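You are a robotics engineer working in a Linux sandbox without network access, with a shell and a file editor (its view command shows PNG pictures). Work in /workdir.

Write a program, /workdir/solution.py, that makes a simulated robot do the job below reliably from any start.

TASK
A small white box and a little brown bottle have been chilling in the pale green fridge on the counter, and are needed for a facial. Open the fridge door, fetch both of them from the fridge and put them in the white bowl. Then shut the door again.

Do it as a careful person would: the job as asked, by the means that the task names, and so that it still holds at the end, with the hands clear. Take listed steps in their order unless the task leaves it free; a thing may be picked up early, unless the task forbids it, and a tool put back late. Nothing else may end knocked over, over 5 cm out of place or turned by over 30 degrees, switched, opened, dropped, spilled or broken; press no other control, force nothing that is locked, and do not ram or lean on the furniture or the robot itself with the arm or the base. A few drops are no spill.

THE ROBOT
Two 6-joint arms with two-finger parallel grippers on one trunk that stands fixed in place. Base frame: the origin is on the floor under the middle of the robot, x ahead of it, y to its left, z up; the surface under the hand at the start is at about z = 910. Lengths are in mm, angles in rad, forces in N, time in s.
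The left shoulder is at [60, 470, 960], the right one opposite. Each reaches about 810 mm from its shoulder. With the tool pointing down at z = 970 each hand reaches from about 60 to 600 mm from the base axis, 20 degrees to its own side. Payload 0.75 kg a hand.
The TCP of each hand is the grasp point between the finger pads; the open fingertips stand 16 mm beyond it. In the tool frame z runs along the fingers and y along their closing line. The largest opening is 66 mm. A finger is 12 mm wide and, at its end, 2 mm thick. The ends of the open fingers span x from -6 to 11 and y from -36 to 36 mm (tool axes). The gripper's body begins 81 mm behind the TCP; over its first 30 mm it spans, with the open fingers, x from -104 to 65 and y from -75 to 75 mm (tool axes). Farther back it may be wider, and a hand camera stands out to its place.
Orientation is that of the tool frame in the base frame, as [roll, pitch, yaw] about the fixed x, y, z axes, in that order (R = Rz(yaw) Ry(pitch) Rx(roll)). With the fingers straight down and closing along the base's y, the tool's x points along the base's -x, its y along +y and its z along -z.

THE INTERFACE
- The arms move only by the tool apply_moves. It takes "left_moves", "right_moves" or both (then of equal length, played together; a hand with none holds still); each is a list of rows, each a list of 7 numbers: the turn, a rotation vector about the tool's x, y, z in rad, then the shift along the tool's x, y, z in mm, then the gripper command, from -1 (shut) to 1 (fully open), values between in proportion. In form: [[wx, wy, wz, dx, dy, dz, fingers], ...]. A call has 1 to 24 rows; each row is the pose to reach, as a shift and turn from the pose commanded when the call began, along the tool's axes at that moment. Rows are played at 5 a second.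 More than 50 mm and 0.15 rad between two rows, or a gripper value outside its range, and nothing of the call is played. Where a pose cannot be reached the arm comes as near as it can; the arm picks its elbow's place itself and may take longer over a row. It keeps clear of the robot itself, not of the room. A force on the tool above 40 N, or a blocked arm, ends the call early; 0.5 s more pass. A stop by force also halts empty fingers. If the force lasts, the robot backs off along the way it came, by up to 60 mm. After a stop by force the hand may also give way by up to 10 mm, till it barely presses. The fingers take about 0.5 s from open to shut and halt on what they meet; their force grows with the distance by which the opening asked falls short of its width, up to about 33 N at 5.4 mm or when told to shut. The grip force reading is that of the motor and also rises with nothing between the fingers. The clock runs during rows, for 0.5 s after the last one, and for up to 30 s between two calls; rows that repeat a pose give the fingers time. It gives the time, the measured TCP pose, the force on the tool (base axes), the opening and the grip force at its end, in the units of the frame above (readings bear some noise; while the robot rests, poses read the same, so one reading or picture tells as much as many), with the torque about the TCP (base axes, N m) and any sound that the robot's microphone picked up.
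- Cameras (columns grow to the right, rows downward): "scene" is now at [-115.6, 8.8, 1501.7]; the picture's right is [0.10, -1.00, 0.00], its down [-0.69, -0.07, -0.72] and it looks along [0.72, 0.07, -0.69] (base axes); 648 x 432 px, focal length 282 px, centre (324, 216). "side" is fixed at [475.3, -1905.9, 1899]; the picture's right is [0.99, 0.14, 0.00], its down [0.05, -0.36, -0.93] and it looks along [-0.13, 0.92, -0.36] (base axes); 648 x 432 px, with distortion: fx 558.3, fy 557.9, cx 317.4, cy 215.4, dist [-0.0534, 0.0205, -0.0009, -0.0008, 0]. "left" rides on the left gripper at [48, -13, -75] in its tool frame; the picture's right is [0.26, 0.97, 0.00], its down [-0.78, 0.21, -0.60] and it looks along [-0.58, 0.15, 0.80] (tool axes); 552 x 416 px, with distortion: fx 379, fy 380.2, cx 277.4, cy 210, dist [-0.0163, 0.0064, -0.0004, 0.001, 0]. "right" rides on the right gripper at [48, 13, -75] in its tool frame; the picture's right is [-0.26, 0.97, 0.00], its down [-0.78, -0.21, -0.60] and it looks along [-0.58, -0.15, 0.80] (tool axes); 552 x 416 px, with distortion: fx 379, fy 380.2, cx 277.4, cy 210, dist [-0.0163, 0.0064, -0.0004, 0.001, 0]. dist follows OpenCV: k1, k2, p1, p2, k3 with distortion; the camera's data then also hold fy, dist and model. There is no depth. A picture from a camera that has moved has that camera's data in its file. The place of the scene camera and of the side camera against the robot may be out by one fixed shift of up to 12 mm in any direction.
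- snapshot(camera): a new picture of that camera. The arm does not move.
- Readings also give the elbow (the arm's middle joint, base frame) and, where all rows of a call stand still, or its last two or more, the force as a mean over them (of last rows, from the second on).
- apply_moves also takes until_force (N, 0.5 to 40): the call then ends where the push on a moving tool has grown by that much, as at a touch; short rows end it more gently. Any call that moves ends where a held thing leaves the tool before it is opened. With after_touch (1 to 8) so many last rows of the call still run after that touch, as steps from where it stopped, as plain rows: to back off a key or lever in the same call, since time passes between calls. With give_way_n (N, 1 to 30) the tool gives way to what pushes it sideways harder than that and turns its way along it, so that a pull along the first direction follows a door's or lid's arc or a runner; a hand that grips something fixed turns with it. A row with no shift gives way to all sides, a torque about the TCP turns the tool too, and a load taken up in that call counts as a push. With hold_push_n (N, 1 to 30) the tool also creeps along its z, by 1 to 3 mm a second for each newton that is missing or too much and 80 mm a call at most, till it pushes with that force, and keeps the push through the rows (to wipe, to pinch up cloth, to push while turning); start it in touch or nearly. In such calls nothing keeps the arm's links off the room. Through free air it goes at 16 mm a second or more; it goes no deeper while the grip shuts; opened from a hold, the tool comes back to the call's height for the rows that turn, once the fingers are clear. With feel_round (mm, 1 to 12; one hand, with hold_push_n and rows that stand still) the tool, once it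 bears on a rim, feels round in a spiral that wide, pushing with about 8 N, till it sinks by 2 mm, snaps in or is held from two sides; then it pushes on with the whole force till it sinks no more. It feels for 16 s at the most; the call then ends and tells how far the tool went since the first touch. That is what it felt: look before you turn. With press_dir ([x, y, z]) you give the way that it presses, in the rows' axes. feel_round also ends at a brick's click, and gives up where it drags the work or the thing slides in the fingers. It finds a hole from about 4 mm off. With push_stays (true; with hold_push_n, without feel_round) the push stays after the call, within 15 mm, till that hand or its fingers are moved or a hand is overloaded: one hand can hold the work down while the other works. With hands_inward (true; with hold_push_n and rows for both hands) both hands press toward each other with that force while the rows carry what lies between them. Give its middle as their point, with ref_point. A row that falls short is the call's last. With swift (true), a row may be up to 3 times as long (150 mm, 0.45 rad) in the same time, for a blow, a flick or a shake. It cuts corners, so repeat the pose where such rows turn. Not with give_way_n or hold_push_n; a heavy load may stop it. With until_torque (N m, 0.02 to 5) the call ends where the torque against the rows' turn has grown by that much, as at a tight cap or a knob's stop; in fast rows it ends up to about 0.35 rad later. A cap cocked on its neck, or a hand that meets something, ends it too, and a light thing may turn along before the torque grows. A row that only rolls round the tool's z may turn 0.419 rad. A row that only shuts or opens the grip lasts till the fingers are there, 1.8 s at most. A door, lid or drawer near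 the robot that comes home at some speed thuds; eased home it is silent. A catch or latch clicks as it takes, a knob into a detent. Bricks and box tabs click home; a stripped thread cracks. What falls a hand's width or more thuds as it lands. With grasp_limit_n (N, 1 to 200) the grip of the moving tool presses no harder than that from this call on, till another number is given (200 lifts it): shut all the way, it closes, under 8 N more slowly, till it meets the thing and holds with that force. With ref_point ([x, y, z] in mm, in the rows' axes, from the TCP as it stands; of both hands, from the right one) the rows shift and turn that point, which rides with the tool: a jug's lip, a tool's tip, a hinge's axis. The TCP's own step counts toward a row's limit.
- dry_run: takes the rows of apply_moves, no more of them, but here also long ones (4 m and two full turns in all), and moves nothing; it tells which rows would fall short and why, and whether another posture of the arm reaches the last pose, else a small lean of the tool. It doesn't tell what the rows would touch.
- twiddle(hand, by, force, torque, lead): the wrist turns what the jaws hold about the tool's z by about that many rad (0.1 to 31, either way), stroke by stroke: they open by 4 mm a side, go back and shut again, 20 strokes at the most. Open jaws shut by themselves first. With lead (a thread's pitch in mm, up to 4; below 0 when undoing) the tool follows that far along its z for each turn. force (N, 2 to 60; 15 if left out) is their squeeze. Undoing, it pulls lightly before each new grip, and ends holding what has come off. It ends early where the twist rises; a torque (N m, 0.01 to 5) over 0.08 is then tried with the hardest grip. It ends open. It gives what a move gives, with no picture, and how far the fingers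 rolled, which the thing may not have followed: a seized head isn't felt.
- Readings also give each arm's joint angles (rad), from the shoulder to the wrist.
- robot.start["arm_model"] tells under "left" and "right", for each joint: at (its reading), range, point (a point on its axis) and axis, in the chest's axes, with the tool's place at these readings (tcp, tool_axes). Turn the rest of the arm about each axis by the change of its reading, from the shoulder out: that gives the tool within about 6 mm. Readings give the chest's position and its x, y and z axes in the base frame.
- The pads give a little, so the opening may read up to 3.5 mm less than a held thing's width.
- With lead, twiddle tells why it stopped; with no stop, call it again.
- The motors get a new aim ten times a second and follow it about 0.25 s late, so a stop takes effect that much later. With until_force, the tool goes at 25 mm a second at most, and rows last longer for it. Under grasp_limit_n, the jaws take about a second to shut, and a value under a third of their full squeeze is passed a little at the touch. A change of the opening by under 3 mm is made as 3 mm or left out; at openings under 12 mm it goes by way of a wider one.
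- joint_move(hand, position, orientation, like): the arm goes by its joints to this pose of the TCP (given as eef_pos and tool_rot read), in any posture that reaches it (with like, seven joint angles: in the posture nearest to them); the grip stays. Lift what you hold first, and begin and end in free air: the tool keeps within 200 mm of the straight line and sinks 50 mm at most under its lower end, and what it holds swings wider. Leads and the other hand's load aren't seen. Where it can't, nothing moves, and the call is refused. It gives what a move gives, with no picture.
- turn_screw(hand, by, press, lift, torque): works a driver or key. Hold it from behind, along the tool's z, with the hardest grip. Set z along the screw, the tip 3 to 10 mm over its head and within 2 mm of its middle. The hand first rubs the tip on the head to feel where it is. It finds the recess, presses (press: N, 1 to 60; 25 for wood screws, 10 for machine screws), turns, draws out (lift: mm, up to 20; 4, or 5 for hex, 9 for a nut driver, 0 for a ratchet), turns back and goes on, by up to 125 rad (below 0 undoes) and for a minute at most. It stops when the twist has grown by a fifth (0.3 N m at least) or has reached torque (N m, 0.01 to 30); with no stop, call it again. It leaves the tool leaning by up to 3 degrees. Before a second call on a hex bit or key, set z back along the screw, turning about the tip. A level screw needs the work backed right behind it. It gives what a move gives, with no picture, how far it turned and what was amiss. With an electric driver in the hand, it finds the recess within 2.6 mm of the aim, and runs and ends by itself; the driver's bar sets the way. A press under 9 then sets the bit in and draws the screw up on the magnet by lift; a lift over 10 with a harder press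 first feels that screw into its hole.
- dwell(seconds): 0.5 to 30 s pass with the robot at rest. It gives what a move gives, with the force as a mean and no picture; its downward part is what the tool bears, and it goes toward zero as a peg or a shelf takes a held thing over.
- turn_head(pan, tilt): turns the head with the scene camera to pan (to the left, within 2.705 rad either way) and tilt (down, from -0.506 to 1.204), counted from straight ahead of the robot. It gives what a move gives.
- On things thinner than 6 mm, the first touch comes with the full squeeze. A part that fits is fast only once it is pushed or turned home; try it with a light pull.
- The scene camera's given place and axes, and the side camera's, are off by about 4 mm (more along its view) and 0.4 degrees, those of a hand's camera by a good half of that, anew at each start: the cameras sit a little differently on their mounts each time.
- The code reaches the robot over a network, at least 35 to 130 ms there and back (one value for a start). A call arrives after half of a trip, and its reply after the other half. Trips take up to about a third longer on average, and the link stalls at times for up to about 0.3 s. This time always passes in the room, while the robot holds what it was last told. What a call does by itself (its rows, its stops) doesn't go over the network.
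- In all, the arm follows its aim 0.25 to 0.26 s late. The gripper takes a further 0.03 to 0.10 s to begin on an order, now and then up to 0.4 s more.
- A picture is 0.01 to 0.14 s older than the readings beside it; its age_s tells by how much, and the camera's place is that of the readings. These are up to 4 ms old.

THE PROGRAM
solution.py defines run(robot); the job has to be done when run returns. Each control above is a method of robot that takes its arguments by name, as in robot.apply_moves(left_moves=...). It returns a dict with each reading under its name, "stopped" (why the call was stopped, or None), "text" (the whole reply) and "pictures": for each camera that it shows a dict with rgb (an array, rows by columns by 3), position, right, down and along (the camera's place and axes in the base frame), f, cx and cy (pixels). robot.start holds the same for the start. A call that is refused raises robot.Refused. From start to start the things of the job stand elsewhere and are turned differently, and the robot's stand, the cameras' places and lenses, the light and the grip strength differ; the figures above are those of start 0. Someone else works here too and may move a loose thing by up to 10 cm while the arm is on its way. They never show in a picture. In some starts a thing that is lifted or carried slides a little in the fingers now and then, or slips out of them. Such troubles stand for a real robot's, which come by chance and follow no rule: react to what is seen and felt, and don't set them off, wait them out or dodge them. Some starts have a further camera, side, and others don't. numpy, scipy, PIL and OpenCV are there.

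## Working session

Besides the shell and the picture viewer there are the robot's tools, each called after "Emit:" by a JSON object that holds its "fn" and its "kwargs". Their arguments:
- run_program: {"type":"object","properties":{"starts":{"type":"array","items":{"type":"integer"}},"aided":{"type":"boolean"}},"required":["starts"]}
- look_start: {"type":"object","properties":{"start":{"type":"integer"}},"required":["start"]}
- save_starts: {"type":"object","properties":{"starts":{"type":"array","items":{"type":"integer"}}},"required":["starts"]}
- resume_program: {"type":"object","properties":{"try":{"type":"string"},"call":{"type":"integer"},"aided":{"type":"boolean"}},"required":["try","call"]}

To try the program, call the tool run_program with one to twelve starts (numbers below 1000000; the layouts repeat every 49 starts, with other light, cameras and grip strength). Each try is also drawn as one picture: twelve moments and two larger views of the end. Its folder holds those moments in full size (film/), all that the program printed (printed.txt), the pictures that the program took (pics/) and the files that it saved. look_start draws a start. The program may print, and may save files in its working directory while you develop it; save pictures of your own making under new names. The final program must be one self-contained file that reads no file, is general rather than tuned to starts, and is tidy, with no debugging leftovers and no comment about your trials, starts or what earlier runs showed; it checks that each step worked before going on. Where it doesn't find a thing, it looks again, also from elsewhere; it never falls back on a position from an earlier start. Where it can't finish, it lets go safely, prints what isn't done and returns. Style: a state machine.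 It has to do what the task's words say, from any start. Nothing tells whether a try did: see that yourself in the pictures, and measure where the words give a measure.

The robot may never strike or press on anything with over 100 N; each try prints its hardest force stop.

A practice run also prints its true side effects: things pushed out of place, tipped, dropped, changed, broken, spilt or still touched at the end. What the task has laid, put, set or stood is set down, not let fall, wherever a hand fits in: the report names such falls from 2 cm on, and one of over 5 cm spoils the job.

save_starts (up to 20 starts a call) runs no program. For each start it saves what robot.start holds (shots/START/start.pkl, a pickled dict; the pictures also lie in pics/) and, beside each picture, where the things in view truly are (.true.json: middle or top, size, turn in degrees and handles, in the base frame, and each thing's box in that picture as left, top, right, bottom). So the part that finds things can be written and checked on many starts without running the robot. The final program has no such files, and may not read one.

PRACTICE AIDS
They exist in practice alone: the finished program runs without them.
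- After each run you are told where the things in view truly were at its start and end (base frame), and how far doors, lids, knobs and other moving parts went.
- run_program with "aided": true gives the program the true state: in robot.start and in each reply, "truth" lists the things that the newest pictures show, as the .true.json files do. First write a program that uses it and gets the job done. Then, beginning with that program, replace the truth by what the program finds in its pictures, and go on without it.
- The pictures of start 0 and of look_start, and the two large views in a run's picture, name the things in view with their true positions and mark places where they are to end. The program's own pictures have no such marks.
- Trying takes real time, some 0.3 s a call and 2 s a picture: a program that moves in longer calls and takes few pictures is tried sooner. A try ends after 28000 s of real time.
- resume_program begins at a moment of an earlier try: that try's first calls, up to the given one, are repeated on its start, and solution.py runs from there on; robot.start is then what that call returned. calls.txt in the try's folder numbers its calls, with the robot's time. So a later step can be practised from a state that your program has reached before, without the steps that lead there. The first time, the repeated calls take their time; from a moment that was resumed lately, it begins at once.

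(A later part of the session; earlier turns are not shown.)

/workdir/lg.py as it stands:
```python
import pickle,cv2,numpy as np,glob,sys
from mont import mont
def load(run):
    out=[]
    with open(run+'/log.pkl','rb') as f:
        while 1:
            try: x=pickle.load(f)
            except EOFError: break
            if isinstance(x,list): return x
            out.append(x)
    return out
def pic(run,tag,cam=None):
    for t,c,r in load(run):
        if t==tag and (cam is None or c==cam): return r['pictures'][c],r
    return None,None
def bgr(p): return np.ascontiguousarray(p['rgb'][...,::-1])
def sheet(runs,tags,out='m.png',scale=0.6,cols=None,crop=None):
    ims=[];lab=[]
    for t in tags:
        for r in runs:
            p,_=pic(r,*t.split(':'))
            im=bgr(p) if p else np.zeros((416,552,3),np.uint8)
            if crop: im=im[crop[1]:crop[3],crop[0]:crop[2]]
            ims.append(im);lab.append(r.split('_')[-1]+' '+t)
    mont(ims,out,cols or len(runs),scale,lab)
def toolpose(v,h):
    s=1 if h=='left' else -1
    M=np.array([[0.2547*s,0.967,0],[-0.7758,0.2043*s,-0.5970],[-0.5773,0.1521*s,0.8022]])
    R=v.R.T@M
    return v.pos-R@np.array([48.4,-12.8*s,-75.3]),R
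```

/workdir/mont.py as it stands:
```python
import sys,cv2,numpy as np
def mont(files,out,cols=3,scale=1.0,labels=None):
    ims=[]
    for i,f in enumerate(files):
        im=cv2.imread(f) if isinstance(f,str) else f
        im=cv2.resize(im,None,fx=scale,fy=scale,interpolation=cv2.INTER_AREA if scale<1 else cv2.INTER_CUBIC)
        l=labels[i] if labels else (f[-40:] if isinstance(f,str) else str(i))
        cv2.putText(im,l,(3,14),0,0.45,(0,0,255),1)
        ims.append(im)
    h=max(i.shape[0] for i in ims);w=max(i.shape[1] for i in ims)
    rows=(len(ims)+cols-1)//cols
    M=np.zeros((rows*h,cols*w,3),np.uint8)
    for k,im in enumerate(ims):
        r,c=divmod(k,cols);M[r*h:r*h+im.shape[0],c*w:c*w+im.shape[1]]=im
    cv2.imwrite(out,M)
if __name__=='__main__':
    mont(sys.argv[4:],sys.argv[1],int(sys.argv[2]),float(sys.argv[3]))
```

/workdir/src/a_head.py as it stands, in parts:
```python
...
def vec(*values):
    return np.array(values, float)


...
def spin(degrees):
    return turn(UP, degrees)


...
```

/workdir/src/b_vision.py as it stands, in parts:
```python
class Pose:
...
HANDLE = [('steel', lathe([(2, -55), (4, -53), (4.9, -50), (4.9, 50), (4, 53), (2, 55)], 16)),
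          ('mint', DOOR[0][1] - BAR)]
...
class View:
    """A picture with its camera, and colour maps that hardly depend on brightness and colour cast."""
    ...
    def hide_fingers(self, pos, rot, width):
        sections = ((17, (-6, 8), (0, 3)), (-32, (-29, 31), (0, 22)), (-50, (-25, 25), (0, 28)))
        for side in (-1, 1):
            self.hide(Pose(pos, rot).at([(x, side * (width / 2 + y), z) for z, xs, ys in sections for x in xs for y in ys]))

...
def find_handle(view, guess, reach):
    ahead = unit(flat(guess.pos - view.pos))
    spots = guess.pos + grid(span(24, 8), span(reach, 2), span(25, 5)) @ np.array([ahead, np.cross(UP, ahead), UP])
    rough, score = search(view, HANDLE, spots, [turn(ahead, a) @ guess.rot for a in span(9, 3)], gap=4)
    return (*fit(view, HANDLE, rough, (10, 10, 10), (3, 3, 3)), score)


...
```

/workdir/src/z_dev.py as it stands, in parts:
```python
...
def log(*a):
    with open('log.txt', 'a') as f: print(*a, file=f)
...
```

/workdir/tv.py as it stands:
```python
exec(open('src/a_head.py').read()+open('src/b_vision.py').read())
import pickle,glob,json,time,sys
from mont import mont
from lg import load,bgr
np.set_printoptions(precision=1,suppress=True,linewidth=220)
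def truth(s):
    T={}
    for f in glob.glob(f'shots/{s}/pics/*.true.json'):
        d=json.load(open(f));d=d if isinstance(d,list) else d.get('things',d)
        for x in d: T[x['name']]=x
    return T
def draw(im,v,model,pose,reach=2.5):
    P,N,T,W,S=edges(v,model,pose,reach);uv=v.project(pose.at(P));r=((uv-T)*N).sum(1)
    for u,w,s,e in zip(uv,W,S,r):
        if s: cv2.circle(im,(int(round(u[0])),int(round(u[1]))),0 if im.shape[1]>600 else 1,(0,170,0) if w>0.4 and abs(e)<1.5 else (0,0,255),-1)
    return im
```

```bash
cd /workdir; cat > sh.py <<'EOF'
import sys,re
run=sys.argv[1];lo=int(sys.argv[2]) if len(sys.argv)>2 else 0;hi=int(sys.argv[3]) if len(sys.argv)>3 else 9999;full=len(sys.argv)>4
n=0;last={}
for l in open('runs/'+run+'/log.txt'):
    l=l.rstrip();m=re.match(r'(\d+) ',l)
    if m: n=int(m.group(1))
    if 'SNAP' in l:
        a,b=re.match(r'(.*SNAP \w+) ?(.*)',l).groups();out=[]
        for x in b.split('|'):
            x=x.strip()
            if x and last.get(x.split()[0])!=x: out.append(x);last[x.split()[0]]=x
        l=a+' '+' | '.join(out)
    elif m and not full:
        if 'settle' in l and 'STOP' not in l: continue
        l=re.sub(r' lead \[[^\]]*\]','',l);l=re.sub(r' q \[[^\]]*\]','',l);l=re.sub(r' gf [\d.]+','',l)
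    l=re.sub(r'^(\d+) \S*?(\w+) ',r'\1 \2 ',l)
    if lo<=n<=hi: print(re.sub(r' +',' ',l).replace('[ ','[')[:260])
EOF
python3 sh.py 014_start0
```

```text
1 park l t1 at [262.1 450.4 1203.2] err [2.1 0.4 3.2] F [7.7 0.5 12.8] w 66.0
2 park r t3 at [260.5 -452.4 1204.5] err [0.5 -2.4 4.5] F [7.5 2.1 12.5] w 66.0
4 overview SNAP scene door [463, -49, 1070] 0.0 | bowl [364, 211, 938] 3.0 | fridge [620, -50, 1065] -90.0
fridge [630. -44.9 910.1] -0.015193590121958946 0.9807692307692307 0.6538377301446323 bowl [377.1 219. 910.1] 1.0 0.7000001104254472
5 take_handle r t8 at [328.7 25. 1094.1] err [-1.8 -3.2 4.8] F [-4.5 -16.9 -2.6] w 66.0
7 look SNAP right 
handle [9.9 -0.2 7.5] q0.91 s0.47
8 take_handle r t11 at [389. 47. 1079.9] err [-0. 1.4 1.9] F [-8.4 -18.5 -3.7] w 66.0
9 look SNAP right 
handle [23.6 4.7 15.1] q0.69 s0.39
10 take_handle r t13 at [430.2 63.6 1075.8] err [-3.4 1.8 2.2] F [-12.3 -20.3 -3.6] w 45.7
13 look SNAP right door [463, -49, 1070] -0.0
handle [16.8 3.3 19.3] q0.62 s0.29
14 take_handle r t16 at [433. 75.9 1069.7] err [-14.1 8.1 -0.3] F [-23.7 -28.5 -4.5] w 31.6
17 look SNAP right 
18 grip r t19 at [439.9 70.5 1066.4] err [-7.2 2.7 -3.6] F [-7.3 3. 0.7] w 7.8
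19 unlatch r t20 at [439.7 70.2 1066.5] err [2. -0.8 -2.8] F [4.6 15.9 2.5] w 7.8
 advance 0.19992043951712668 T -2.1434092922747294
20 unlatch r t21 at [439. 69.9 1066.9] err [8.4 -3.7 -2.4] F [13.4 21.2 3.8] w 7.8
 advance 0.8998408614543877 T 3.8022409396844603
21 unlatch r t22 at [437.3 68.4 1067. ] err [13.9 -7.8 -2.3] F [15.4 20.5 4.2] w 7.8
 advance 2.5994430344282544 T 5.915277211639931
22 unlatch r t22 at [435.5 67.3 1067.3] err [19.3 -11.5 -2. ] F [15.3 14.5 2.4] w 8.0
 advance 4.3991512751540585 T 8.223416092031645
23 unlatch r t23 at [433.8 66.1 1067.1] err [24.7 -15.3 -2.2] F [17.1 11.8 1.7] w 8.0
 advance 6.098833001578841 T 10.953076945003374
24 unlatch r t24 at [431.9 64.9 1067.5] err [30. -19.1 -1.8] F [16.1 4. 0.9] w 8.2
 advance 7.998514720971723 T 13.156276150535884
25 unlatch r t25 at [425.5 64.6 1067.2] err [30.7 -22. -2.1] F [9.7 1.1 2.8] w 8.2
 advance 14.398434942498504 T 8.450381814678696
26 unlatch r t26 at [422.9 64.6 1066.3] err [15.9 -12.2 -3. ] F [7.9 16. 6. ] w 8.2
 advance 16.998434851083225 T 0.8411440823910201
27 overview SNAP scene door [454, -47, 1070] 2.5 | fridge [617, -47, 1065] -90.0
28 unlatch r t27 at [419.1 63.9 1065.5] err [7.9 -5.7 -3.8] F [6.7 21.2 5.9] w 8.2
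 advance 20.798249092757395 T -2.3385119007109703
29 overview SNAP scene door [452, -47, 1070] 3.4
30 unlatch r t28 at [416.8 63.7 1065.2] err [1.3 1.5 -4.1] F [5.3 25.4 5.5] w 8.2
 advance 23.098195976256083 T -5.301508620773421
31 overview SNAP scene door [451, -47, 1070] 4.0
32 swing r t30 at [320.4 24.1 1060.2] err [-4.5 7.3 -9.1] F [0.8 29.1 2.9] w 8.2
33 swing r t31 at [248.5 -54.3 1056.7] err [-8.9 2.1 -12.6] F [-6.9 23. 0.7] w 8.2
34 swing r t33 at [225.7 -155. 1058.5] err [0.2 -4.3 -10.8] F [-1.7 15.6 -0.4] w 8.0
35 swing r t35 at [236.8 -221.8 1059.4] err [6.1 -7.6 -9.9] F [3. 9.7 0. ] w 8.2
36 grip r t37 at [236.3 -222.7 1058. ] err [5.6 -8.5 -11.3] F [-3.9 0. -1.8] w 26.0
37 overview SNAP scene door [346, -197, 1070] 79.2 | fridge [628, -61, 1065] -82.0 | bottle [503, -33, 1005] 98.0 | box [512, -98, 1010] 98.0
38 jump l t40 at [281.3 278. 1199.4] err [21.3 -172. -0.6] F [2.7 -8.2 9.5] w 66.0
39 overview SNAP scene 
plan bottle [-25. 35.] 19.192791537790225 11.642791537790224 514.3642234298671
40 pick l t42 at [407.5 39.5 1082.1] err [-3.3 -1.2 -0.3] F [0.5 -4.5 7.6] w 66.0
42 look SNAP left 
item [12. -45.3 7.7] [7.9 -1.2 -0. ] q0.64 s0.43
43 pick l t45 at [453. -29.2 1056.7] err [-1.8 0.2 -6.9] F [-12.6 20.3 -6.5] w 66.0
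46 look SNAP left 
item [13. -41.2 11.5] [7.9 -0.1 -0.1] q0.55 s0.48
47 pick l t48 at [474.3 -39.2 1051.5] err [-5.1 -3.4 1.3] F [-17.6 17.6 -3.9] w 45.4
50 look SNAP left 
item [14.9 -41.6 11.2] [6.4 -2.1 0.1] q0.58 s0.49
51 pick l t51 at [485.4 -44.2 1038.7] err [-12.1 -1.2 3. ] F [13. -21. 4.3] w 45.9 STOP stopped in row 3 (left hand): the force on the tool passed its limit at 40 N (the readings are from after the
54 look SNAP left door [347, -190, 1070] 79.5 | fridge [634, -65, 1065] -84.0 | bottle [509, -33, 1005] 101.0 1 | box [517, -97, 1010] 96.0
55 grip l t56 at [475.8 -51.9 1032.9] err [-0.6 0.5 4.3] F [0.7 -0.3 -0.6] w 0.0
56 look SNAP left bottle [507, -33, 1005] 107.0
57 pick l t59 at [407. -2.7 1089.8] err [0.1 -1.9 -5.9] F [10.7 -18.9 3.2] w 0.0
58 look SNAP left bottle [506, -32, 1005] 103.0
59 overview SNAP scene 
60 place l t62 at [340.3 179.3 1108.8] err [-1. -2.2 -1. ] F [7. -12.4 3.5] w 0.0
62 look SNAP left 
bowl [-13.1 5.2 23.6] [-0.4 -0.5 -0. ] q0.25 s0.12
63 place l t65 at [379.1 176. 1081.2] err [-1.1 3.8 11.4] F [-1.6 -2.2 6.8] w 0.0
66 look SNAP left 
bowl [4.8 -28.8 17.1] [-0. -0. 0.] q0.01 s0.02
67 place l t68 at [408.7 162.6 1033.6] err [-0.7 -2.7 8.8] F [-1.3 -0.6 5.5] w 0.0
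70 look SNAP left 
bowl [20.4 -45. 24.4] [-0.2 -0.1 0. ] q0.10 s0.07
71 place l t72 at [410.6 164.8 1003.4] err [1.2 -0.5 10.6] F [-0.4 -3.5 6.1] w 0.0
74 look SNAP left 
75 overview SNAP scene 
76 grip l t75 at [410.5 166.2 1001.1] err [1.1 0.9 8.3] F [2. -3.3 5.2] w 18.0
77 look SNAP left 
78 place l t76 at [374.2 174.7 1039.5] err [0.7 0.9 -4.1] F [6.5 -8.9 -2.2] w 18.0
79 place l t78 at [352.2 181.3 1078.5] err [-1.4 2.7 -9.4] F [2. 0.9 -11.4] w 66.0
80 look SNAP left 
81 place l t79 at [322.3 188.9 1149.8] err [-2.1 3.4 -8.1] F [1.8 0.5 -9.4] w 66.0
82 overview SNAP scene 
plan box [-35. 20.] 16.97749656581551 10.116275425004174 580.2018956790404
83 pick l t82 at [430.3 -51.6 1096.4] err [-3.3 3.5 7.4] F [-10.5 16. -0.8] w 66.0
86 look SNAP left 
item [16.5 -44.7 11.4] [3.3 -5.5 2.5] q0.85 s0.44
87 pick l t85 at [462.5 -78.7 1081.1] err [-1.5 1.5 7.5] F [-10.9 17.7 -2.8] w 66.0
90 look SNAP left 
item [16.7 -43.3 10.2] [3.5 -5.5 2.8] q0.86 s0.56
91 pick l t88 at [485.8 -97.5 1070.8] err [-1.6 -2.3 8.6] F [-12.4 22.5 -2.9] w 66.0
94 look SNAP left 
item [16.7 -42.1 9.1] [3.7 -5.4 3.2] q0.88 s0.54
95 pick l t92 at [501.2 -111.2 1070.7] err [-5.7 -3.4 18.2] F [-20. 27.3 1.1] w 65.8
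98 look SNAP left fridge [635, -65, 1065] -84.0 | bottle [510, -38, 1006] 101.0 7
99 grip l t96 at [507.1 -107. 1069.3] err [0.2 0.8 16.8] F [-3.1 1.2 5.1] w 44.7
100 look SNAP left bottle [510, -40, 1006] 101.0 9
101 pick l t99 at [433.2 -49.4 1101.4] err [8.2 1.1 -11.1] F [11. -18.1 -0.3] w 44.4
102 look SNAP left bottle [506, -33, 1005] 102.0 | box [461, -53, 1050] 96.0 30
103 overview SNAP scene 
104 place l t101 at [307.9 197.2 1125.4] err [7.9 5.8 -1.2] F [5.4 -12.4 2.1] w 44.4
107 look SNAP left box [329, 199, 1073] 117.0 30
bowl [-10.3 -17.2 -10.4] [-1.1 4.2 -0. ] q0.54 s0.29
108 place l t105 at [323.6 214.2 1076.4] err [-0.2 0.4 8.9] F [-1.9 -2.1 5.8] w 44.4
111 look SNAP left box [354, 219, 1020] 118.0 31
bowl [-16.3 -18.2 -1.5] [0. 1.4 0. ] q0.55 s0.28
112 place l t109 at [346.3 203.6 1038.7] err [1.9 -1.1 7.2] F [-1.9 -2.7 5.9] w 44.4
115 look SNAP left box [376, 211, 985] 118.0 31
bowl [-13. -27.8 8.4] [0.4 0.7 -0. ] q0.06 s0.12
116 place l t112 at [344.2 200.4 1014.4] err [-0.2 -4.3 14.9] F [1.7 -0.8 13. ] w 44.9
119 look SNAP left box [370, 212, 971] 116.0 34
120 overview SNAP scene 
121 grip l t115 at [344. 205.9 1006.4] err [-0.4 1.2 6.9] F [-0.7 -4.6 3.3] w 62.4
122 look SNAP left box [347, 205, 956] 66.0 58
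123 place l t117 at [303.8 216.4 1038. ] err [0.5 1.8 -1.9] F [6.4 -10.5 -1.1] w 62.4
124 place l t118 at [279.6 226.1 1071.8] err [-0.8 6. -6.6] F [3.4 -1. -9.6] w 66.0
125 look SNAP left 
126 place l t119 at [249.7 232.9 1141.5] err [-1.5 5.8 -6.9] F [2.5 -0.5 -8.7] w 66.0
127 shut_door l t121 at [246.6 404.4 1212.6] err [-3.4 4.4 -7.4] F [0.8 -1.6 -8.1] w 66.0
128 overview SNAP scene 
129 grip r t122 at [235.7 -222.3 1058.7] err [5. -8.1 -10.6] F [-2.2 0.3 0.8] w 11.6
130 swing r t124 at [248.4 -130.1 1058. ] err [13.2 -17.5 -11.3] F [5.1 -14.7 -1.2] w 11.7
131 swing r t126 at [306. -44.2 1060. ] err [16.9 -19.7 -9.3] F [4.8 -20.6 0.2] w 11.7
132 swing r t127 at [310. -39.6 1059.4] err [2.5 -9.5 -9.9] F [-4.6 -13. 0.9] w 11.6
133 overview SNAP scene door [403, -100, 1070] 32.9 | fridge [633, -68, 1065] -85.0 | bottle [506, -32, 1005] 100.0
134 swing r t129 at [398.5 15.9 1062.5] err [8.7 -14.4 -6.8] F [-3.5 -22.1 2.7] w 11.7
135 swing r t131 at [439.7 35.3 1061.4] err [-5.7 -4. -7.9] F [-15.9 -25. 2.5] w 9.2 heard: click
136 overview SNAP scene door [476, -74, 1070] -0.0 | fridge [633, -66, 1065] -87.0 | bottle [507, -27, 1005] 99.0
137 swing r t134 at [455.9 56.9 1060.2] err [-23.2 13.6 -9.1] F [-22.4 -19.1 4.5] w 8.3
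138 overview SNAP scene door [481, -58, 1070] -0.0 | fridge [638, -62, 1065] -91.0 | bottle [515, -13, 1005] 95.0
139 grip r t135 at [454.2 61. 1050.4] err [-24.9 17.7 -18.9] F [-15.5 -4.1 2.8] w 39.3
140 leave_handle r t136 at [420.3 22.8 1054.9] err [3. 2. -38.4] F [10. 18.9 -0.3] w 40.1
141 overview SNAP scene door [482, -56, 1070] 0.0 | fridge [639, -62, 1065] -92.0 | bottle [516, -12, 1005] 94.0
142 park r t140 at [275. -452.7 1192.5] err [15. -2.7 -7.5] F [-3.3 0.1 -11. ] w 66.0
143 overview SNAP scene 
```

```bash
cd /workdir; cat > t10.py <<'EOF'
from tv import *
ims=[];lab=[]
for s in (0,15,8,46):
    k=0
    for t,c,r in load(f'runs/014_start{s}'):
        if 'take_handle' in t and c=='right':
            v=View(r['pictures'][c]);p,R,w,q=r['arms'][c];v.hide_fingers(p,R,w);D=r['TR']['door']
            h=Pose(vec(*D['handles'][0]),spin(D['now']))
            if k==0: g=h
            seen,qq,sc=find_handle(v,g,50 if k==0 else 20);g=seen if k==0 else g;k+=1
            print(s,k,seen.pos-h.pos,'tool',R.T@(seen.pos-p),Rotation.from_matrix(seen.rot@h.rot.T).as_rotvec()*57.3,round(qq,2),round(sc,2))
            ims.append(draw(bgr(r['pictures'][c]),v,HANDLE,seen));lab.append(f'{s} {k}')
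mont(ims,'m.png',4,0.8,lab)
EOF
python3 t10.py
```

```text
0 1 [19.8  4.8  7.4] tool [-22.9  -2.6 116.3] [-0.4 -4.2 -1.8] 0.91 0.46
0 2 [16.5  5.   4.2] tool [-7.8  0.3 53.2] [-0.8 -3.5 -1.7] 0.73 0.39
0 3 [42.3 13.  18.1] tool [-20.   -6.   29.1] [-0.9 -4.2 -0. ] 0.55 0.29
0 4 [40.3 10.1 23.1] tool [-28.3 -15.6  16.1] [-1.4 -3.   0.7] 0.52 0.28
15 1 [ 22.3 -12.    8.2] tool [-28.2 -15.1 127.1] [-0.3 -2.1 -3.8] 0.88 0.45
15 2 [25.7 -6.7  7.8] tool [-14.2   4.1  59.3] [-0.4 -2.5 -3.4] 0.76 0.41
15 3 [14.7 -7.7  1.9] tool [-4.3  1.2 12.5] [-1.1 -0.2 -4.1] 0.75 0.36
15 4 [16.3 -6.8  1. ] tool [-13.   -0.4  -2.3] [-0.6 -3.4 -4.3] 0.8 0.32
8 1 [-2.4 35.2  2.5] tool [-35.9  31.9 140.4] [ 3.3 -8.8 -2.3] 0.73 0.37
8 2 [-2.7 25.3  8.3] tool [-13.9  -5.7  44.3] [-1.4 -5.5  1.8] 0.76 0.33
8 3 [-8.5 18.7 -3.3] tool [-7.2  0.1 13.4] [-3.2 -4.2  1.4] 0.73 0.28
8 4 [-12.2  15.   -1.2] tool [-8.3 -1.  -8.8] [ 0.7 -8.   1.5] 0.65 0.26
46 1 [ 29.7 -15.6 -14.6] tool [-11.8 -29.3 152. ] [ 2.8  0.5 -4.3] 0.76 0.39
46 2 [ 26.7 -12.4  -4.4] tool [-24.8   2.9  53.9] [ 3.8  1.4 -4.6] 0.74 0.35
46 3 [ 21.3 -10.5 -31.3] tool [ 9.8  2.3 20.5] [ 5.2 -5.8 -5.7] 0.56 0.3
46 4 [ 13.4 -15.3 -10.6] tool [-26.9  -3.6 -16.2] [ 3.8 -0.6 -5.7] 0.64 0.26
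```

View /workdir/m.png

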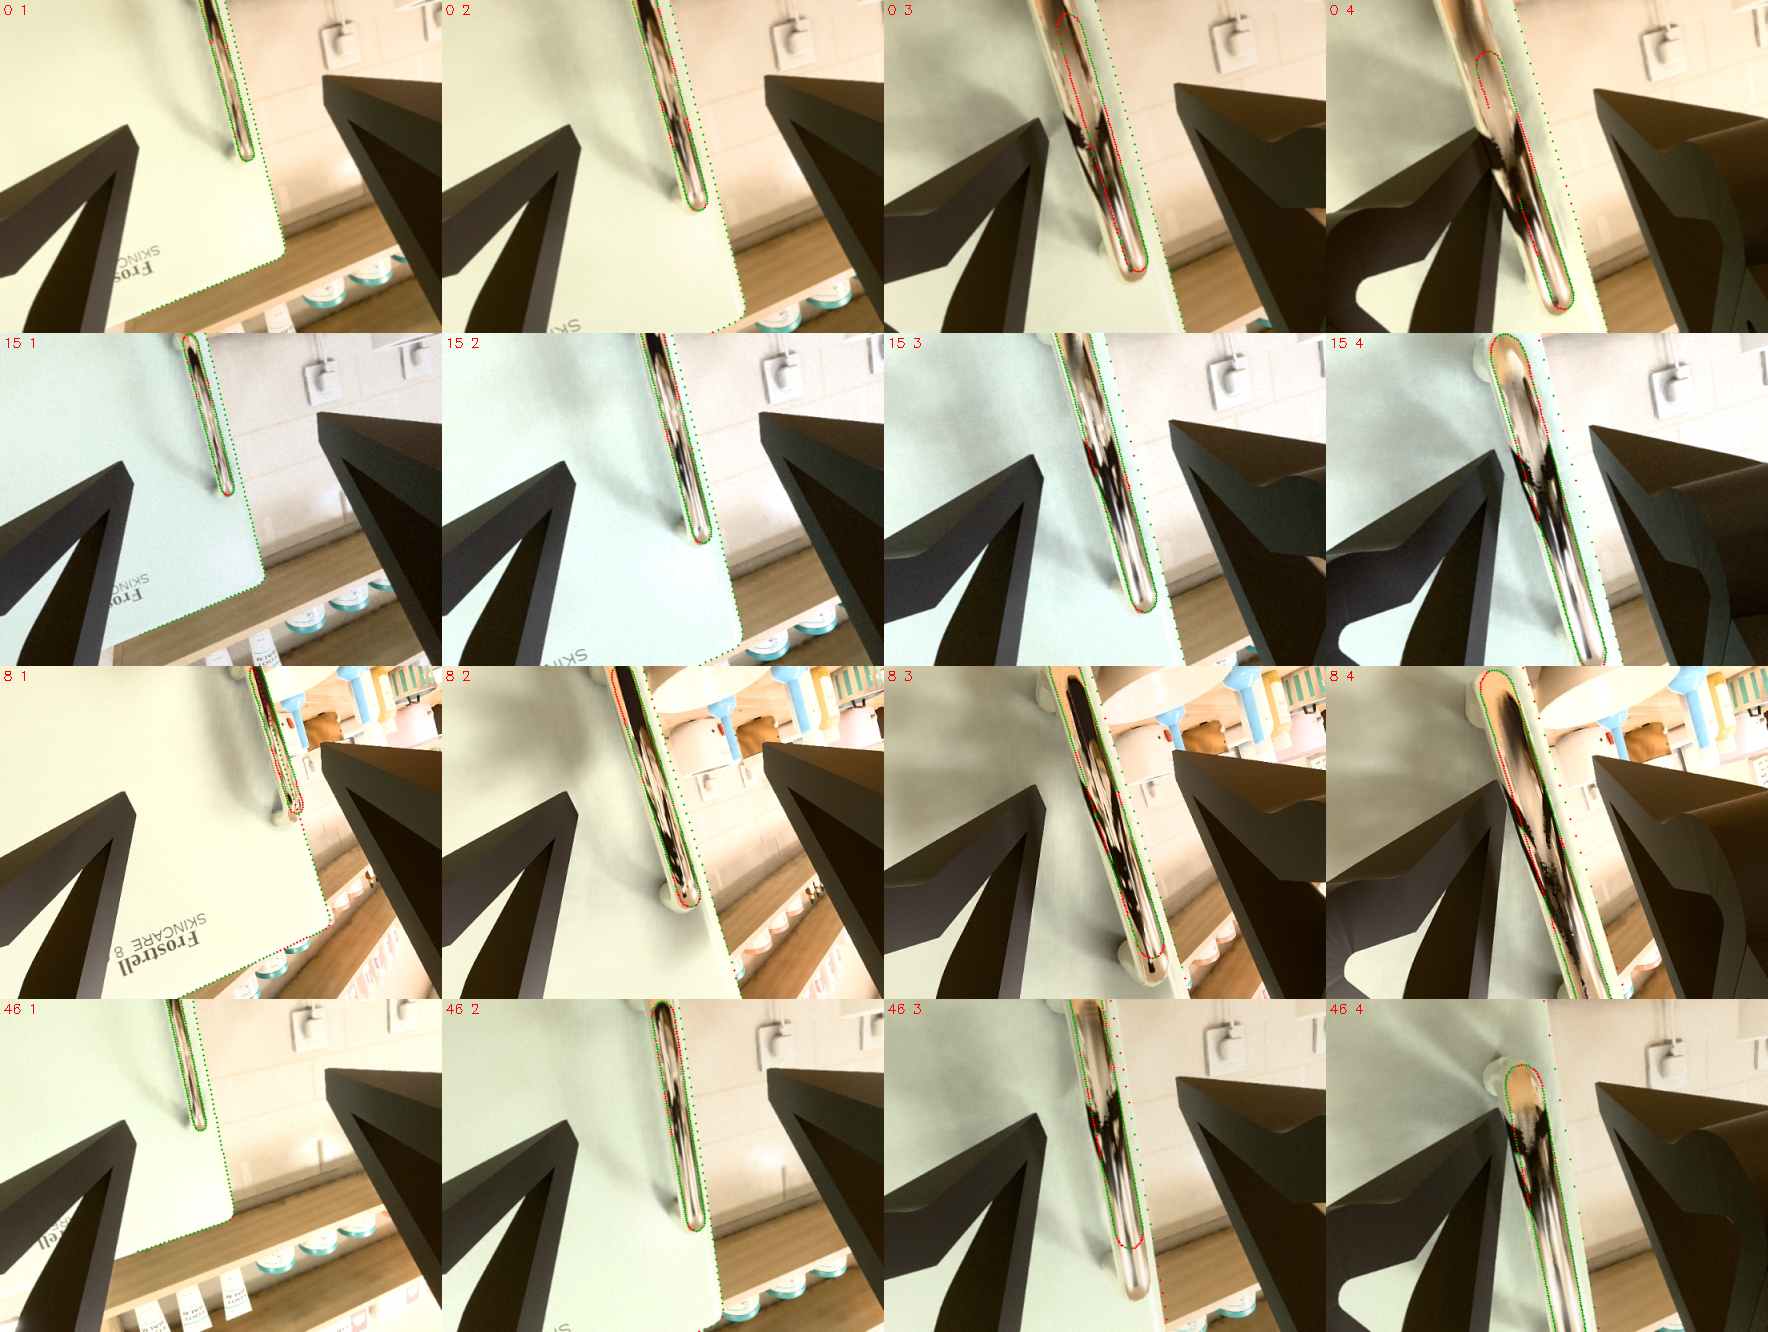

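```bash
cd /workdir; python3 sh.py 014_start15 4 | cut -c1-200; python3 sh.py 014_start46 4 40 | grep -v "^ adv"| cut -c1-200
```

```text
4 overview SNAP scene door [513, -49, 1070] 0.0 | bowl [378, 132, 938] 133.0 | fridge [670, -50, 1065] -90.0
fridge [666.8 -56. 908.5] -0.19218754742953692 1.0 0.6707773208618164 bowl [377.7 127.4 910.1] 1.0 0.7000000186082793
5 take_handle r t8 at [365. 14.3 1095.2] err [-2.7 -3.4 5.9] F [-6.8 -16.1 -3.2] w 65.9
7 look SNAP right 
handle [25.2 -6.7 8.2] q0.88 s0.45
8 take_handle r t11 at [442.1 28.7 1079.6] err [0.7 -0. 0.9] F [-9.4 -18.3 -4.4] w 65.9
9 look SNAP right 
handle [26.9 -1.8 7.4] q0.77 s0.38
10 take_handle r t12 at [474.7 46.7 1067.2] err [0.6 1.9 1.3] F [-12.3 -21. -3.9] w 45.9
11 look SNAP right 
handle [17.4 -2.4 2.1] q0.77 s0.29
12 take_handle r t14 at [485.9 52.8 1053. ] err [1. 1.2 0.2] F [-11.8 -20.4 -3. ] w 32.1
13 look SNAP right 
14 grip r t15 at [487. 52.2 1053. ] err [2.1 0.6 0.2] F [-14.4 -24.9 0.6] w 9.2
15 unlatch r t16 at [486.6 51.7 1053.4] err [10.9 -3.7 1.3] F [-4.5 -19.5 0.4] w 9.2
 advance 0.3983206001320833 T 5.416528407552657
16 unlatch r t16 at [486.1 51.2 1053.7] err [17.3 -7.3 1.6] F [6.2 -10.7 -0.1] w 9.2
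 advance 0.8966406376964529 T 10.57647409179842
17 unlatch r t17 at [485. 50.4 1053.7] err [23.1 -11.3 1.6] F [7.5 -12.2 0.5] w 9.2
 advance 1.9939510100962572 T 12.437075229851729
18 unlatch r t18 at [482.9 49.1 1053.9] err [27.9 -15.7 1.8] F [12.4 -8.3 0.3] w 9.2
 advance 4.089578607221749 T 14.862421209488923
19 unlatch r t19 at [481.3 48.3 1054.3] err [33.2 -19.6 2.2] F [16.2 -4.7 0.8] w 9.2
 advance 5.686886166782813 T 16.46694585194655
20 unlatch r t20 at [479.4 47.2 1054.4] err [38.2 -23.8 2.3] F [20.8 0.2 2.4] w 9.2
 advance 7.583185748882569 T 18.148950058210804
21 unlatch r t20 at [473.8 47.1 1054.1] err [39.5 -27.1 2. ] F [12.3 -7.6 5.2] w 9.2
 advance 13.182818815169899 T 14.438569888809425
22 unlatch r t21 at [471.6 46.8 1053.3] err [25.7 -16.1 1.2] F [10.4 6.1 7. ] w 8.9
 advance 15.381800148921515 T 6.193317636384218
23 overview SNAP scene door [504, -51, 1070] 2.5 | fridge [667, -48, 1065] -89.0
24 unlatch r t22 at [467.1 46.1 1052.8] err [17.6 -8.6 0.7] F [10.2 9.9 7.1] w 8.9
 advance 19.879426823937646 T 4.193152037936747
25 overview SNAP scene door [501, -51, 1070] 3.7
26 unlatch r t24 at [462.8 45.6 1052.2] err [9.6 -0.5 0.1] F [8.9 14. 6.2] w 8.9
 advance 24.177725483928036 T 1.0840493630375945
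27 overview SNAP scene door [498, -51, 1070] 4.8
28 swing r t25 at [368.9 3.5 1046.6] err [6.4 2.4 -5.5] F [6.8 14.4 3.5] w 8.9
29 swing r t27 at [296.7 -69.8 1041.4] err [-1.7 8. -10.7] F [5.1 16.4 -0.4] w 8.6
30 swing r t29 at [259.2 -164.3 1044.7] err [-8.6 8.7 -7.4] F [-3.1 13.2 -0.6] w 8.4
31 swing r t31 at [263. -231.8 1046.8] err [-2.2 3.4 -5.3] F [1.4 4. -0.3] w 8.4
32 grip r t32 at [265. -233.5 1048.1] err [-0.2 1.7 -4. ] F [3. 1.6 -1.6] w 26.2
33 overview SNAP scene door [367, -187, 1070] 94.6 | fridge [667, -48, 1065] -88.0 | bottle [546, -7, 1005] 92.0 | box [548, -72, 1010] 92.0
34 jump l t34 at [281.3 277.6 1198.8] err [21.3 -172.4 -1.2] F [3.9 -9.4 9.3] w 65.9
35 overview SNAP scene 
plan bottle [-15. 30.] 16.14823521280213 8.09823521280213 561.7099133561743
36 pick l t37 at [456.8 11.7 1068.4] err [-1.4 -0.7 -6.6] F [-10.2 16.2 -2.4] w 65.9
39 look SNAP left fridge [667, -49, 1065] -88.0
item [-1.7 9.3 0.2] [2.9 5.7 -0. ] q0.82 s0.56
40 pick l t40 at [499.6 10.6 1052.5] err [-1.1 2.3 0.2] F [-12.6 17.8 -4.1] w 65.9
42 look SNAP left 
item [-2.4 10.5 2.4] [3.2 5.1 0. ] q0.71 s0.56
43 pick l t43 at [523.8 2.3 1038.5] err [-0.7 -0.1 -1. ] F [-15.3 20.4 -3.9] w 45.9
44 look SNAP left 
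item [-1. 10.5 4.3] [2.9 3.3 0.1] q0.62 s0.52
45 pick l t44 at [544.6 -2.4 1027. ] err [-0. 0.5 -2.1] F [-16.4 21.7 -3.8] w 45.9
46 look SNAP left 
47 grip l t47 at [546.1 -3.6 1028.6] err [1.5 -0.7 -0.5] F [-2. 1.2 3. ] w 13.5
48 look SNAP left bottle [547, -5, 1005] 92.0 2
49 pick l t50 at [466.9 16. 1062.2] err [18.8 -7. -26.9] F [3.2 -7.1 4.5] w 0.0 STOP stopped in row 10 (left hand): the held thing left the tool; the commanded pose is now the measured one
50 look SNAP left bottle [437, 34, 924] 91.0 90
51 overview SNAP scene 
52 place l t53 at [338. 152.1 1114.3] err [3.6 -1.1 11.2] F [6. -14. 5.7] w 0.0
54 look SNAP left 
bowl [43.4 -25.6 -10.2] [-0.2 -0. 0. ] q0.14 s0.11
55 place l t55 at [368.9 141.2 1074.5] err [-2.5 3.1 11.4] F [-2. 0.1 4.7] w 0.0
58 look SNAP left 
bowl [-6.9 23. -0.1] [-0. -0.1 0. ] q0.01 s0.01
59 place l t59 at [397.7 125.7 1019.2] err [-1.5 -1.1 1.1] F [-2.1 -0.8 4.5] w 0.0
60 look SNAP left 
bowl [1.3 35.5 10.1] [0.2 0.1 -0. ] q0.05 s0.04
61 place l t60 at [400. 123.8 989.5] err [0.8 -3. 3.4] F [-0.2 -3.7 6.2] w 0.0
63 look SNAP left 
64 overview SNAP scene 
65 grip l t63 at [399.4 125.9 986.1] err [0.2 -0.9 -0. ] F [-0.2 -0.3 -1. ] w 18.1
66 look SNAP left 
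67 place l t65 at [364.2 141.3 1022.6] err [1.1 -0.2 -11. ] F [9.1 -12.6 -1.9] w 18.1
68 place l t66 at [342.2 152.8 1060.1] err [-0.8 3.1 -16. ] F [1.5 1.6 -10.1] w 65.9
69 look SNAP left 
70 place l t67 at [315.7 162.8 1130.7] err [0.4 1.8 -15.4] F [1.8 0.4 -8.7] w 65.9
71 overview SNAP scene 
plan box [-25. 17.5] 20.718156704110463 15.673339794912863 574.0565223060539
72 pick l t70 at [457.9 -24.6 1071. ] err [-2.3 3. -7.2] F [-9.9 16.2 -1.4] w 65.9
74 look SNAP left 
item [2.5 9.1 2.8] [0.1 -1.3 0.9] q0.87 s0.66
75 pick l t72 at [496.1 -44.1 1063.5] err [-0.8 -0.1 0.2] F [-13. 19.3 -2.3] w 65.9
76 look SNAP left 
item [2.8 9.1 2.9] [0.3 -1. 1.1] q0.85 s0.63
77 pick l t73 at [523.2 -56.1 1054.8] err [-0.4 0.2 0.3] F [-13.1 20.2 -1.9] w 65.9
78 look SNAP left 
item [2.9 9.2 3.3] [0.5 -0.7 1.2] q0.76 s0.55
79 pick l t75 at [544.7 -68.6 1047.1] err [-0.9 -2. -0.2] F [-15.4 23.9 -2.2] w 65.9
80 look SNAP left 
81 grip l t77 at [545.9 -68.1 1047.8] err [0.3 -1.5 0.5] F [-14.8 23.5 0. ] w 43.7
82 look SNAP left box [548, -71, 1011] 91.0
83 pick l t80 at [501.1 -48. 1046.1] err [46.1 -23.6 -61.2] F [0. 0.7 0.1] w 37.0 STOP stopped in row 7 (left hand): the held thing left the tool; the commanded pose is now the measured one
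84 look SNAP left box [523, -62, 1014] 48.0 2
85 overview SNAP scene 
86 place l t83 at [300.5 164.8 1118.4] err [2.6 -3.4 -2.9] F [6. -12.6 1.5] w 37.0
88 look SNAP left box [322, 153, 1091] 51.0 1
bowl [-0.3 18.7 13.4] [3.4 -3.1 -0. ] q0.67 s0.45
89 place l t86 at [327.7 163.1 1100.7] err [-2.1 3. 9.5] F [-0.9 -2.6 7.3] w 37.0
92 look SNAP left box [353, 145, 1063] 51.0 2
bowl [1. 16.5 16. ] [1.8 -3.6 -0. ] q0.52 s0.34
93 place l t89 at [358. 147. 1049.9] err [-0.4 -1. 1.1] F [-0.9 -0.2 5. ] w 37.0
94 look SNAP left box [381, 131, 1019] 51.0 2
bowl [1.7 20.6 6.6] [-0.1 -0. 0. ] q0.09 s0.11
95 place l t90 at [359.3 145.2 1019. ] err [0.9 -2.8 2.2] F [0.8 -2.6 6.8] w 37.0
97 look SNAP left box [382, 131, 985] 51.0 2
98 overview SNAP scene 
99 grip l t94 at [358.6 147.2 1015.7] err [0.2 -0.8 -1.1] F [0.6 0.5 1.1] w 54.8
100 look SNAP left box [381, 129, 966] 51.0
101 place l t95 at [321.7 162.7 1046.8] err [3.1 -1.6 -8.6] F [6.6 -11.8 -2.8] w 54.8
102 place l t96 at [295.9 174.7 1079.1] err [-0.7 1.3 -13.8] F [2.7 0.6 -9.9] w 65.9
103 look SNAP left 
104 place l t98 at [267.2 184.5 1148.6] err [-1.6 -0.3 -14.3] F [2.3 0.6 -9.7] w 65.9
105 shut_door l t99 at [248.3 402.9 1210.1] err [-1.7 2.9 -9.9] F [-0.2 -1.6 -8. ] w 65.9
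106 overview SNAP scene 
107 grip r t101 at [263. -232.5 1049.4] err [-2.2 2.7 -2.7] F [-2.5 0.3 0.8] w 8.4
108 swing r t102 at [266.2 -137.1 1044.9] err [1.3 -3. -7.2] F [-4.5 -11. -0.6] w 8.4
109 swing r t104 at [315.8 -50.1 1045.7] err [7.3 -7.6 -6.4] F [-1.2 -18.4 0.2] w 8.1
110 swing r t106 at [320.9 -43.1 1046. ] err [1.8 -2.3 -6.1] F [-4.7 -14.8 0.4] w 8.1
111 overview SNAP scene door [412, -87, 1070] 45.9 | fridge [667, -48, 1065] -88.0
112 swing r t108 at [399.2 20.9 1052.6] err [0.4 -1.2 0.5] F [-5. -16.1 0.2] w 8.1
113 swing r t110 at [449.4 41.9 1055.2] err [-1.2 0.9 3.1] F [-9.2 -17.7 0.9] w 8.1
114 overview SNAP scene door [488, -53, 1070] 9.5 | bottle [495, 71, 924] 11.0 90
115 swing r t113 at [467.5 61. 1056. ] err [-16.5 13.1 3.9] F [-24.5 -27.3 2.4] w 7.8
116 overview SNAP scene door [496, -39, 1070] 7.4 | fridge [671, -46, 1065] -92.0 | bottle [514, 85, 924] 5.0 90
117 grip r t114 at [462.1 67.7 1046. ] err [-21.9 19.8 -6.1] F [-23. -22.7 -2.3] w 39.2
118 leave_handle r t115 at [425.5 33.1 1054.4] err [3.3 7.7 -21.6] F [9. 20.4 -0.1] w 40.0
119 overview SNAP scene door [496, -39, 1070] 7.6
120 park r t118 at [266. -449.5 1192.4] err [6. 0.5 -7.6] F [-0.1 0.9 -10.1] w 65.9
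121 overview SNAP scene 
4 overview SNAP scene door [463, -49, 1070] 0.0 | bowl [429, 246, 938] -179.0 | fridge [620, -50, 1065] -90.0
fridge [603.8 -49.9 909.7] 0.27079851278972916 0.4620253164556962 0.23330213255801444 bowl [416.9 244. 910. ] 0.8541666666666666 0.6610788769192166
5 take_handle r t9 at [300.9 18.1 1095.9] err [-2.8 -4.1 6.6] F [-3.9 -15.4 -2.6] w 65.9
7 look SNAP right 
handle [42.2 -15.3 -15.2] q0.74 s0.36
8 take_handle r t12 at [394.1 24.6 1055.7] err [-0.4 0.1 0.4] F [-8. -16.3 -0.9] w 65.9
9 look SNAP right 
handle [46.4 -10.3 -9.8] q0.67 s0.32
10 take_handle r t14 at [429.1 41.9 1049.9] err [-0.5 1.1 1.2] F [-9. -19.1 -2.6] w 45.9
11 look SNAP right 
handle [37.3 -10. -27.5] q0.58 s0.26
12 take_handle r t15 at [439.7 50. 1023.5] err [-1.1 1.5 0.3] F [-10.2 -18.2 0.5] w 31.9
13 look SNAP right door [463, -49, 1070] -0.0
14 grip r t16 at [443.2 47.6 1023.7] err [2.4 -0.9 0.5] F [-7.7 -11. 1.2] w 8.4
15 unlatch r t17 at [442.8 47.3 1023.8] err [11.4 -4.5 1.3] F [5.7 -2.4 3.7] w 8.1
16 unlatch r t18 at [442.6 47. 1024.1] err [18.3 -7.5 1.6] F [12.2 -1.5 1.3] w 8.1
17 unlatch r t18 at [441. 46. 1023.9] err [23.8 -11.1 1.4] F [14.8 -1.9 1. ] w 8.1
18 unlatch r t19 at [438.9 44.8 1023.8] err [28.8 -15. 1.3] F [15.9 -5.3 1.5] w 8.4
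19 unlatch r t20 at [437.1 43.6 1023.9] err [34.2 -18.9 1.4] F [18.9 -2.9 2.4] w 8.4
20 unlatch r t21 at [435.5 42.7 1023.8] err [39.7 -22.4 1.3] F [18.1 -11.8 -0.3] w 8.4
21 unlatch r t21 at [434. 41.8 1023.8] err [45.3 -26. 1.3] F [21.3 -11.7 0. ] w 8.4
22 unlatch r t22 at [431.8 40.6 1023.6] err [50.2 -29.9 1.1] F [22.9 -13.2 0.5] w 8.4
23 unlatch r t24 at [431.5 41.4 1023.8] err [34.2 -18. 1.3] F [19.7 11.5 5.2] w 8.6
24 overview SNAP scene door [457, -52, 1070] 0.1 | fridge [615, -48, 1065] -88.0
25 unlatch r t25 at [429.8 40.5 1024. ] err [26.6 -10.7 1.5] F [22.8 20.4 4.2] w 8.6
26 overview SNAP scene door [457, -53, 1070] 0.1 | fridge [614, -47, 1065] -88.0
27 unlatch r t26 at [427.5 39. 1024.5] err [18.3 -3.7 2. ] F [19.5 24.5 3.3] w 8.9
28 overview SNAP scene door [455, -54, 1070] 0.1 | fridge [613, -47, 1065] -87.0
29 swing r t28 at [342.4 -7.6 1028.1] err [23.6 -4.6 5.6] F [19.5 18.5 3.8] w 8.6
30 swing r t29 at [253.4 -77.8 1030.3] err [-7.6 13.6 7.8] F [-3.7 18.8 9.2] w 8.4
31 swing r t31 at [220.5 -172.5 1036.4] err [-6. 11.3 13.9] F [-8.5 13.1 15.4] w 8.4
32 swing r t33 at [215.9 -234.2 1035.3] err [-10.1 12. 12.8] F [-12. 10.3 16.5] w 8.4
33 grip r t34 at [225.1 -242.1 1027.9] err [-0.9 4.1 5.4] F [-3.6 0.6 7.5] w 26.7
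34 overview SNAP scene door [322, -204, 1070] 67.2 | fridge [555, -22, 1065] -65.0 | bottle [428, -31, 1005] 114.0 | box [455, -90, 1010] 114.0
35 jump l t36 at [281. 276.9 1198.4] err [21. -173.1 -1.6] F [2.2 -9.3 8.8] w 65.9
36 overview SNAP scene door [322, -205, 1070] 67.3
plan bottle [-30. 35.] 21.75599936872558 14.455999368725578 473.71950921047636
37 pick l t39 at [334. 40.9 1085.4] err [-0.8 -0.1 3. ] F [-1.4 -1. 6.2] w 65.9
39 look SNAP left 
item [39. -20.5 -9.2] [0.6 -0.7 0. ] q0.66 s0.31
40 pick l t42 at [408.7 17.2 1035. ] err [3.7 15.8 -12.3] F [-2.2 4.9 -3. ] w 65.9 STOP stopped in row 6 (left hand): the force on the tool passed its limit at 40 N (the readings are from after the
```

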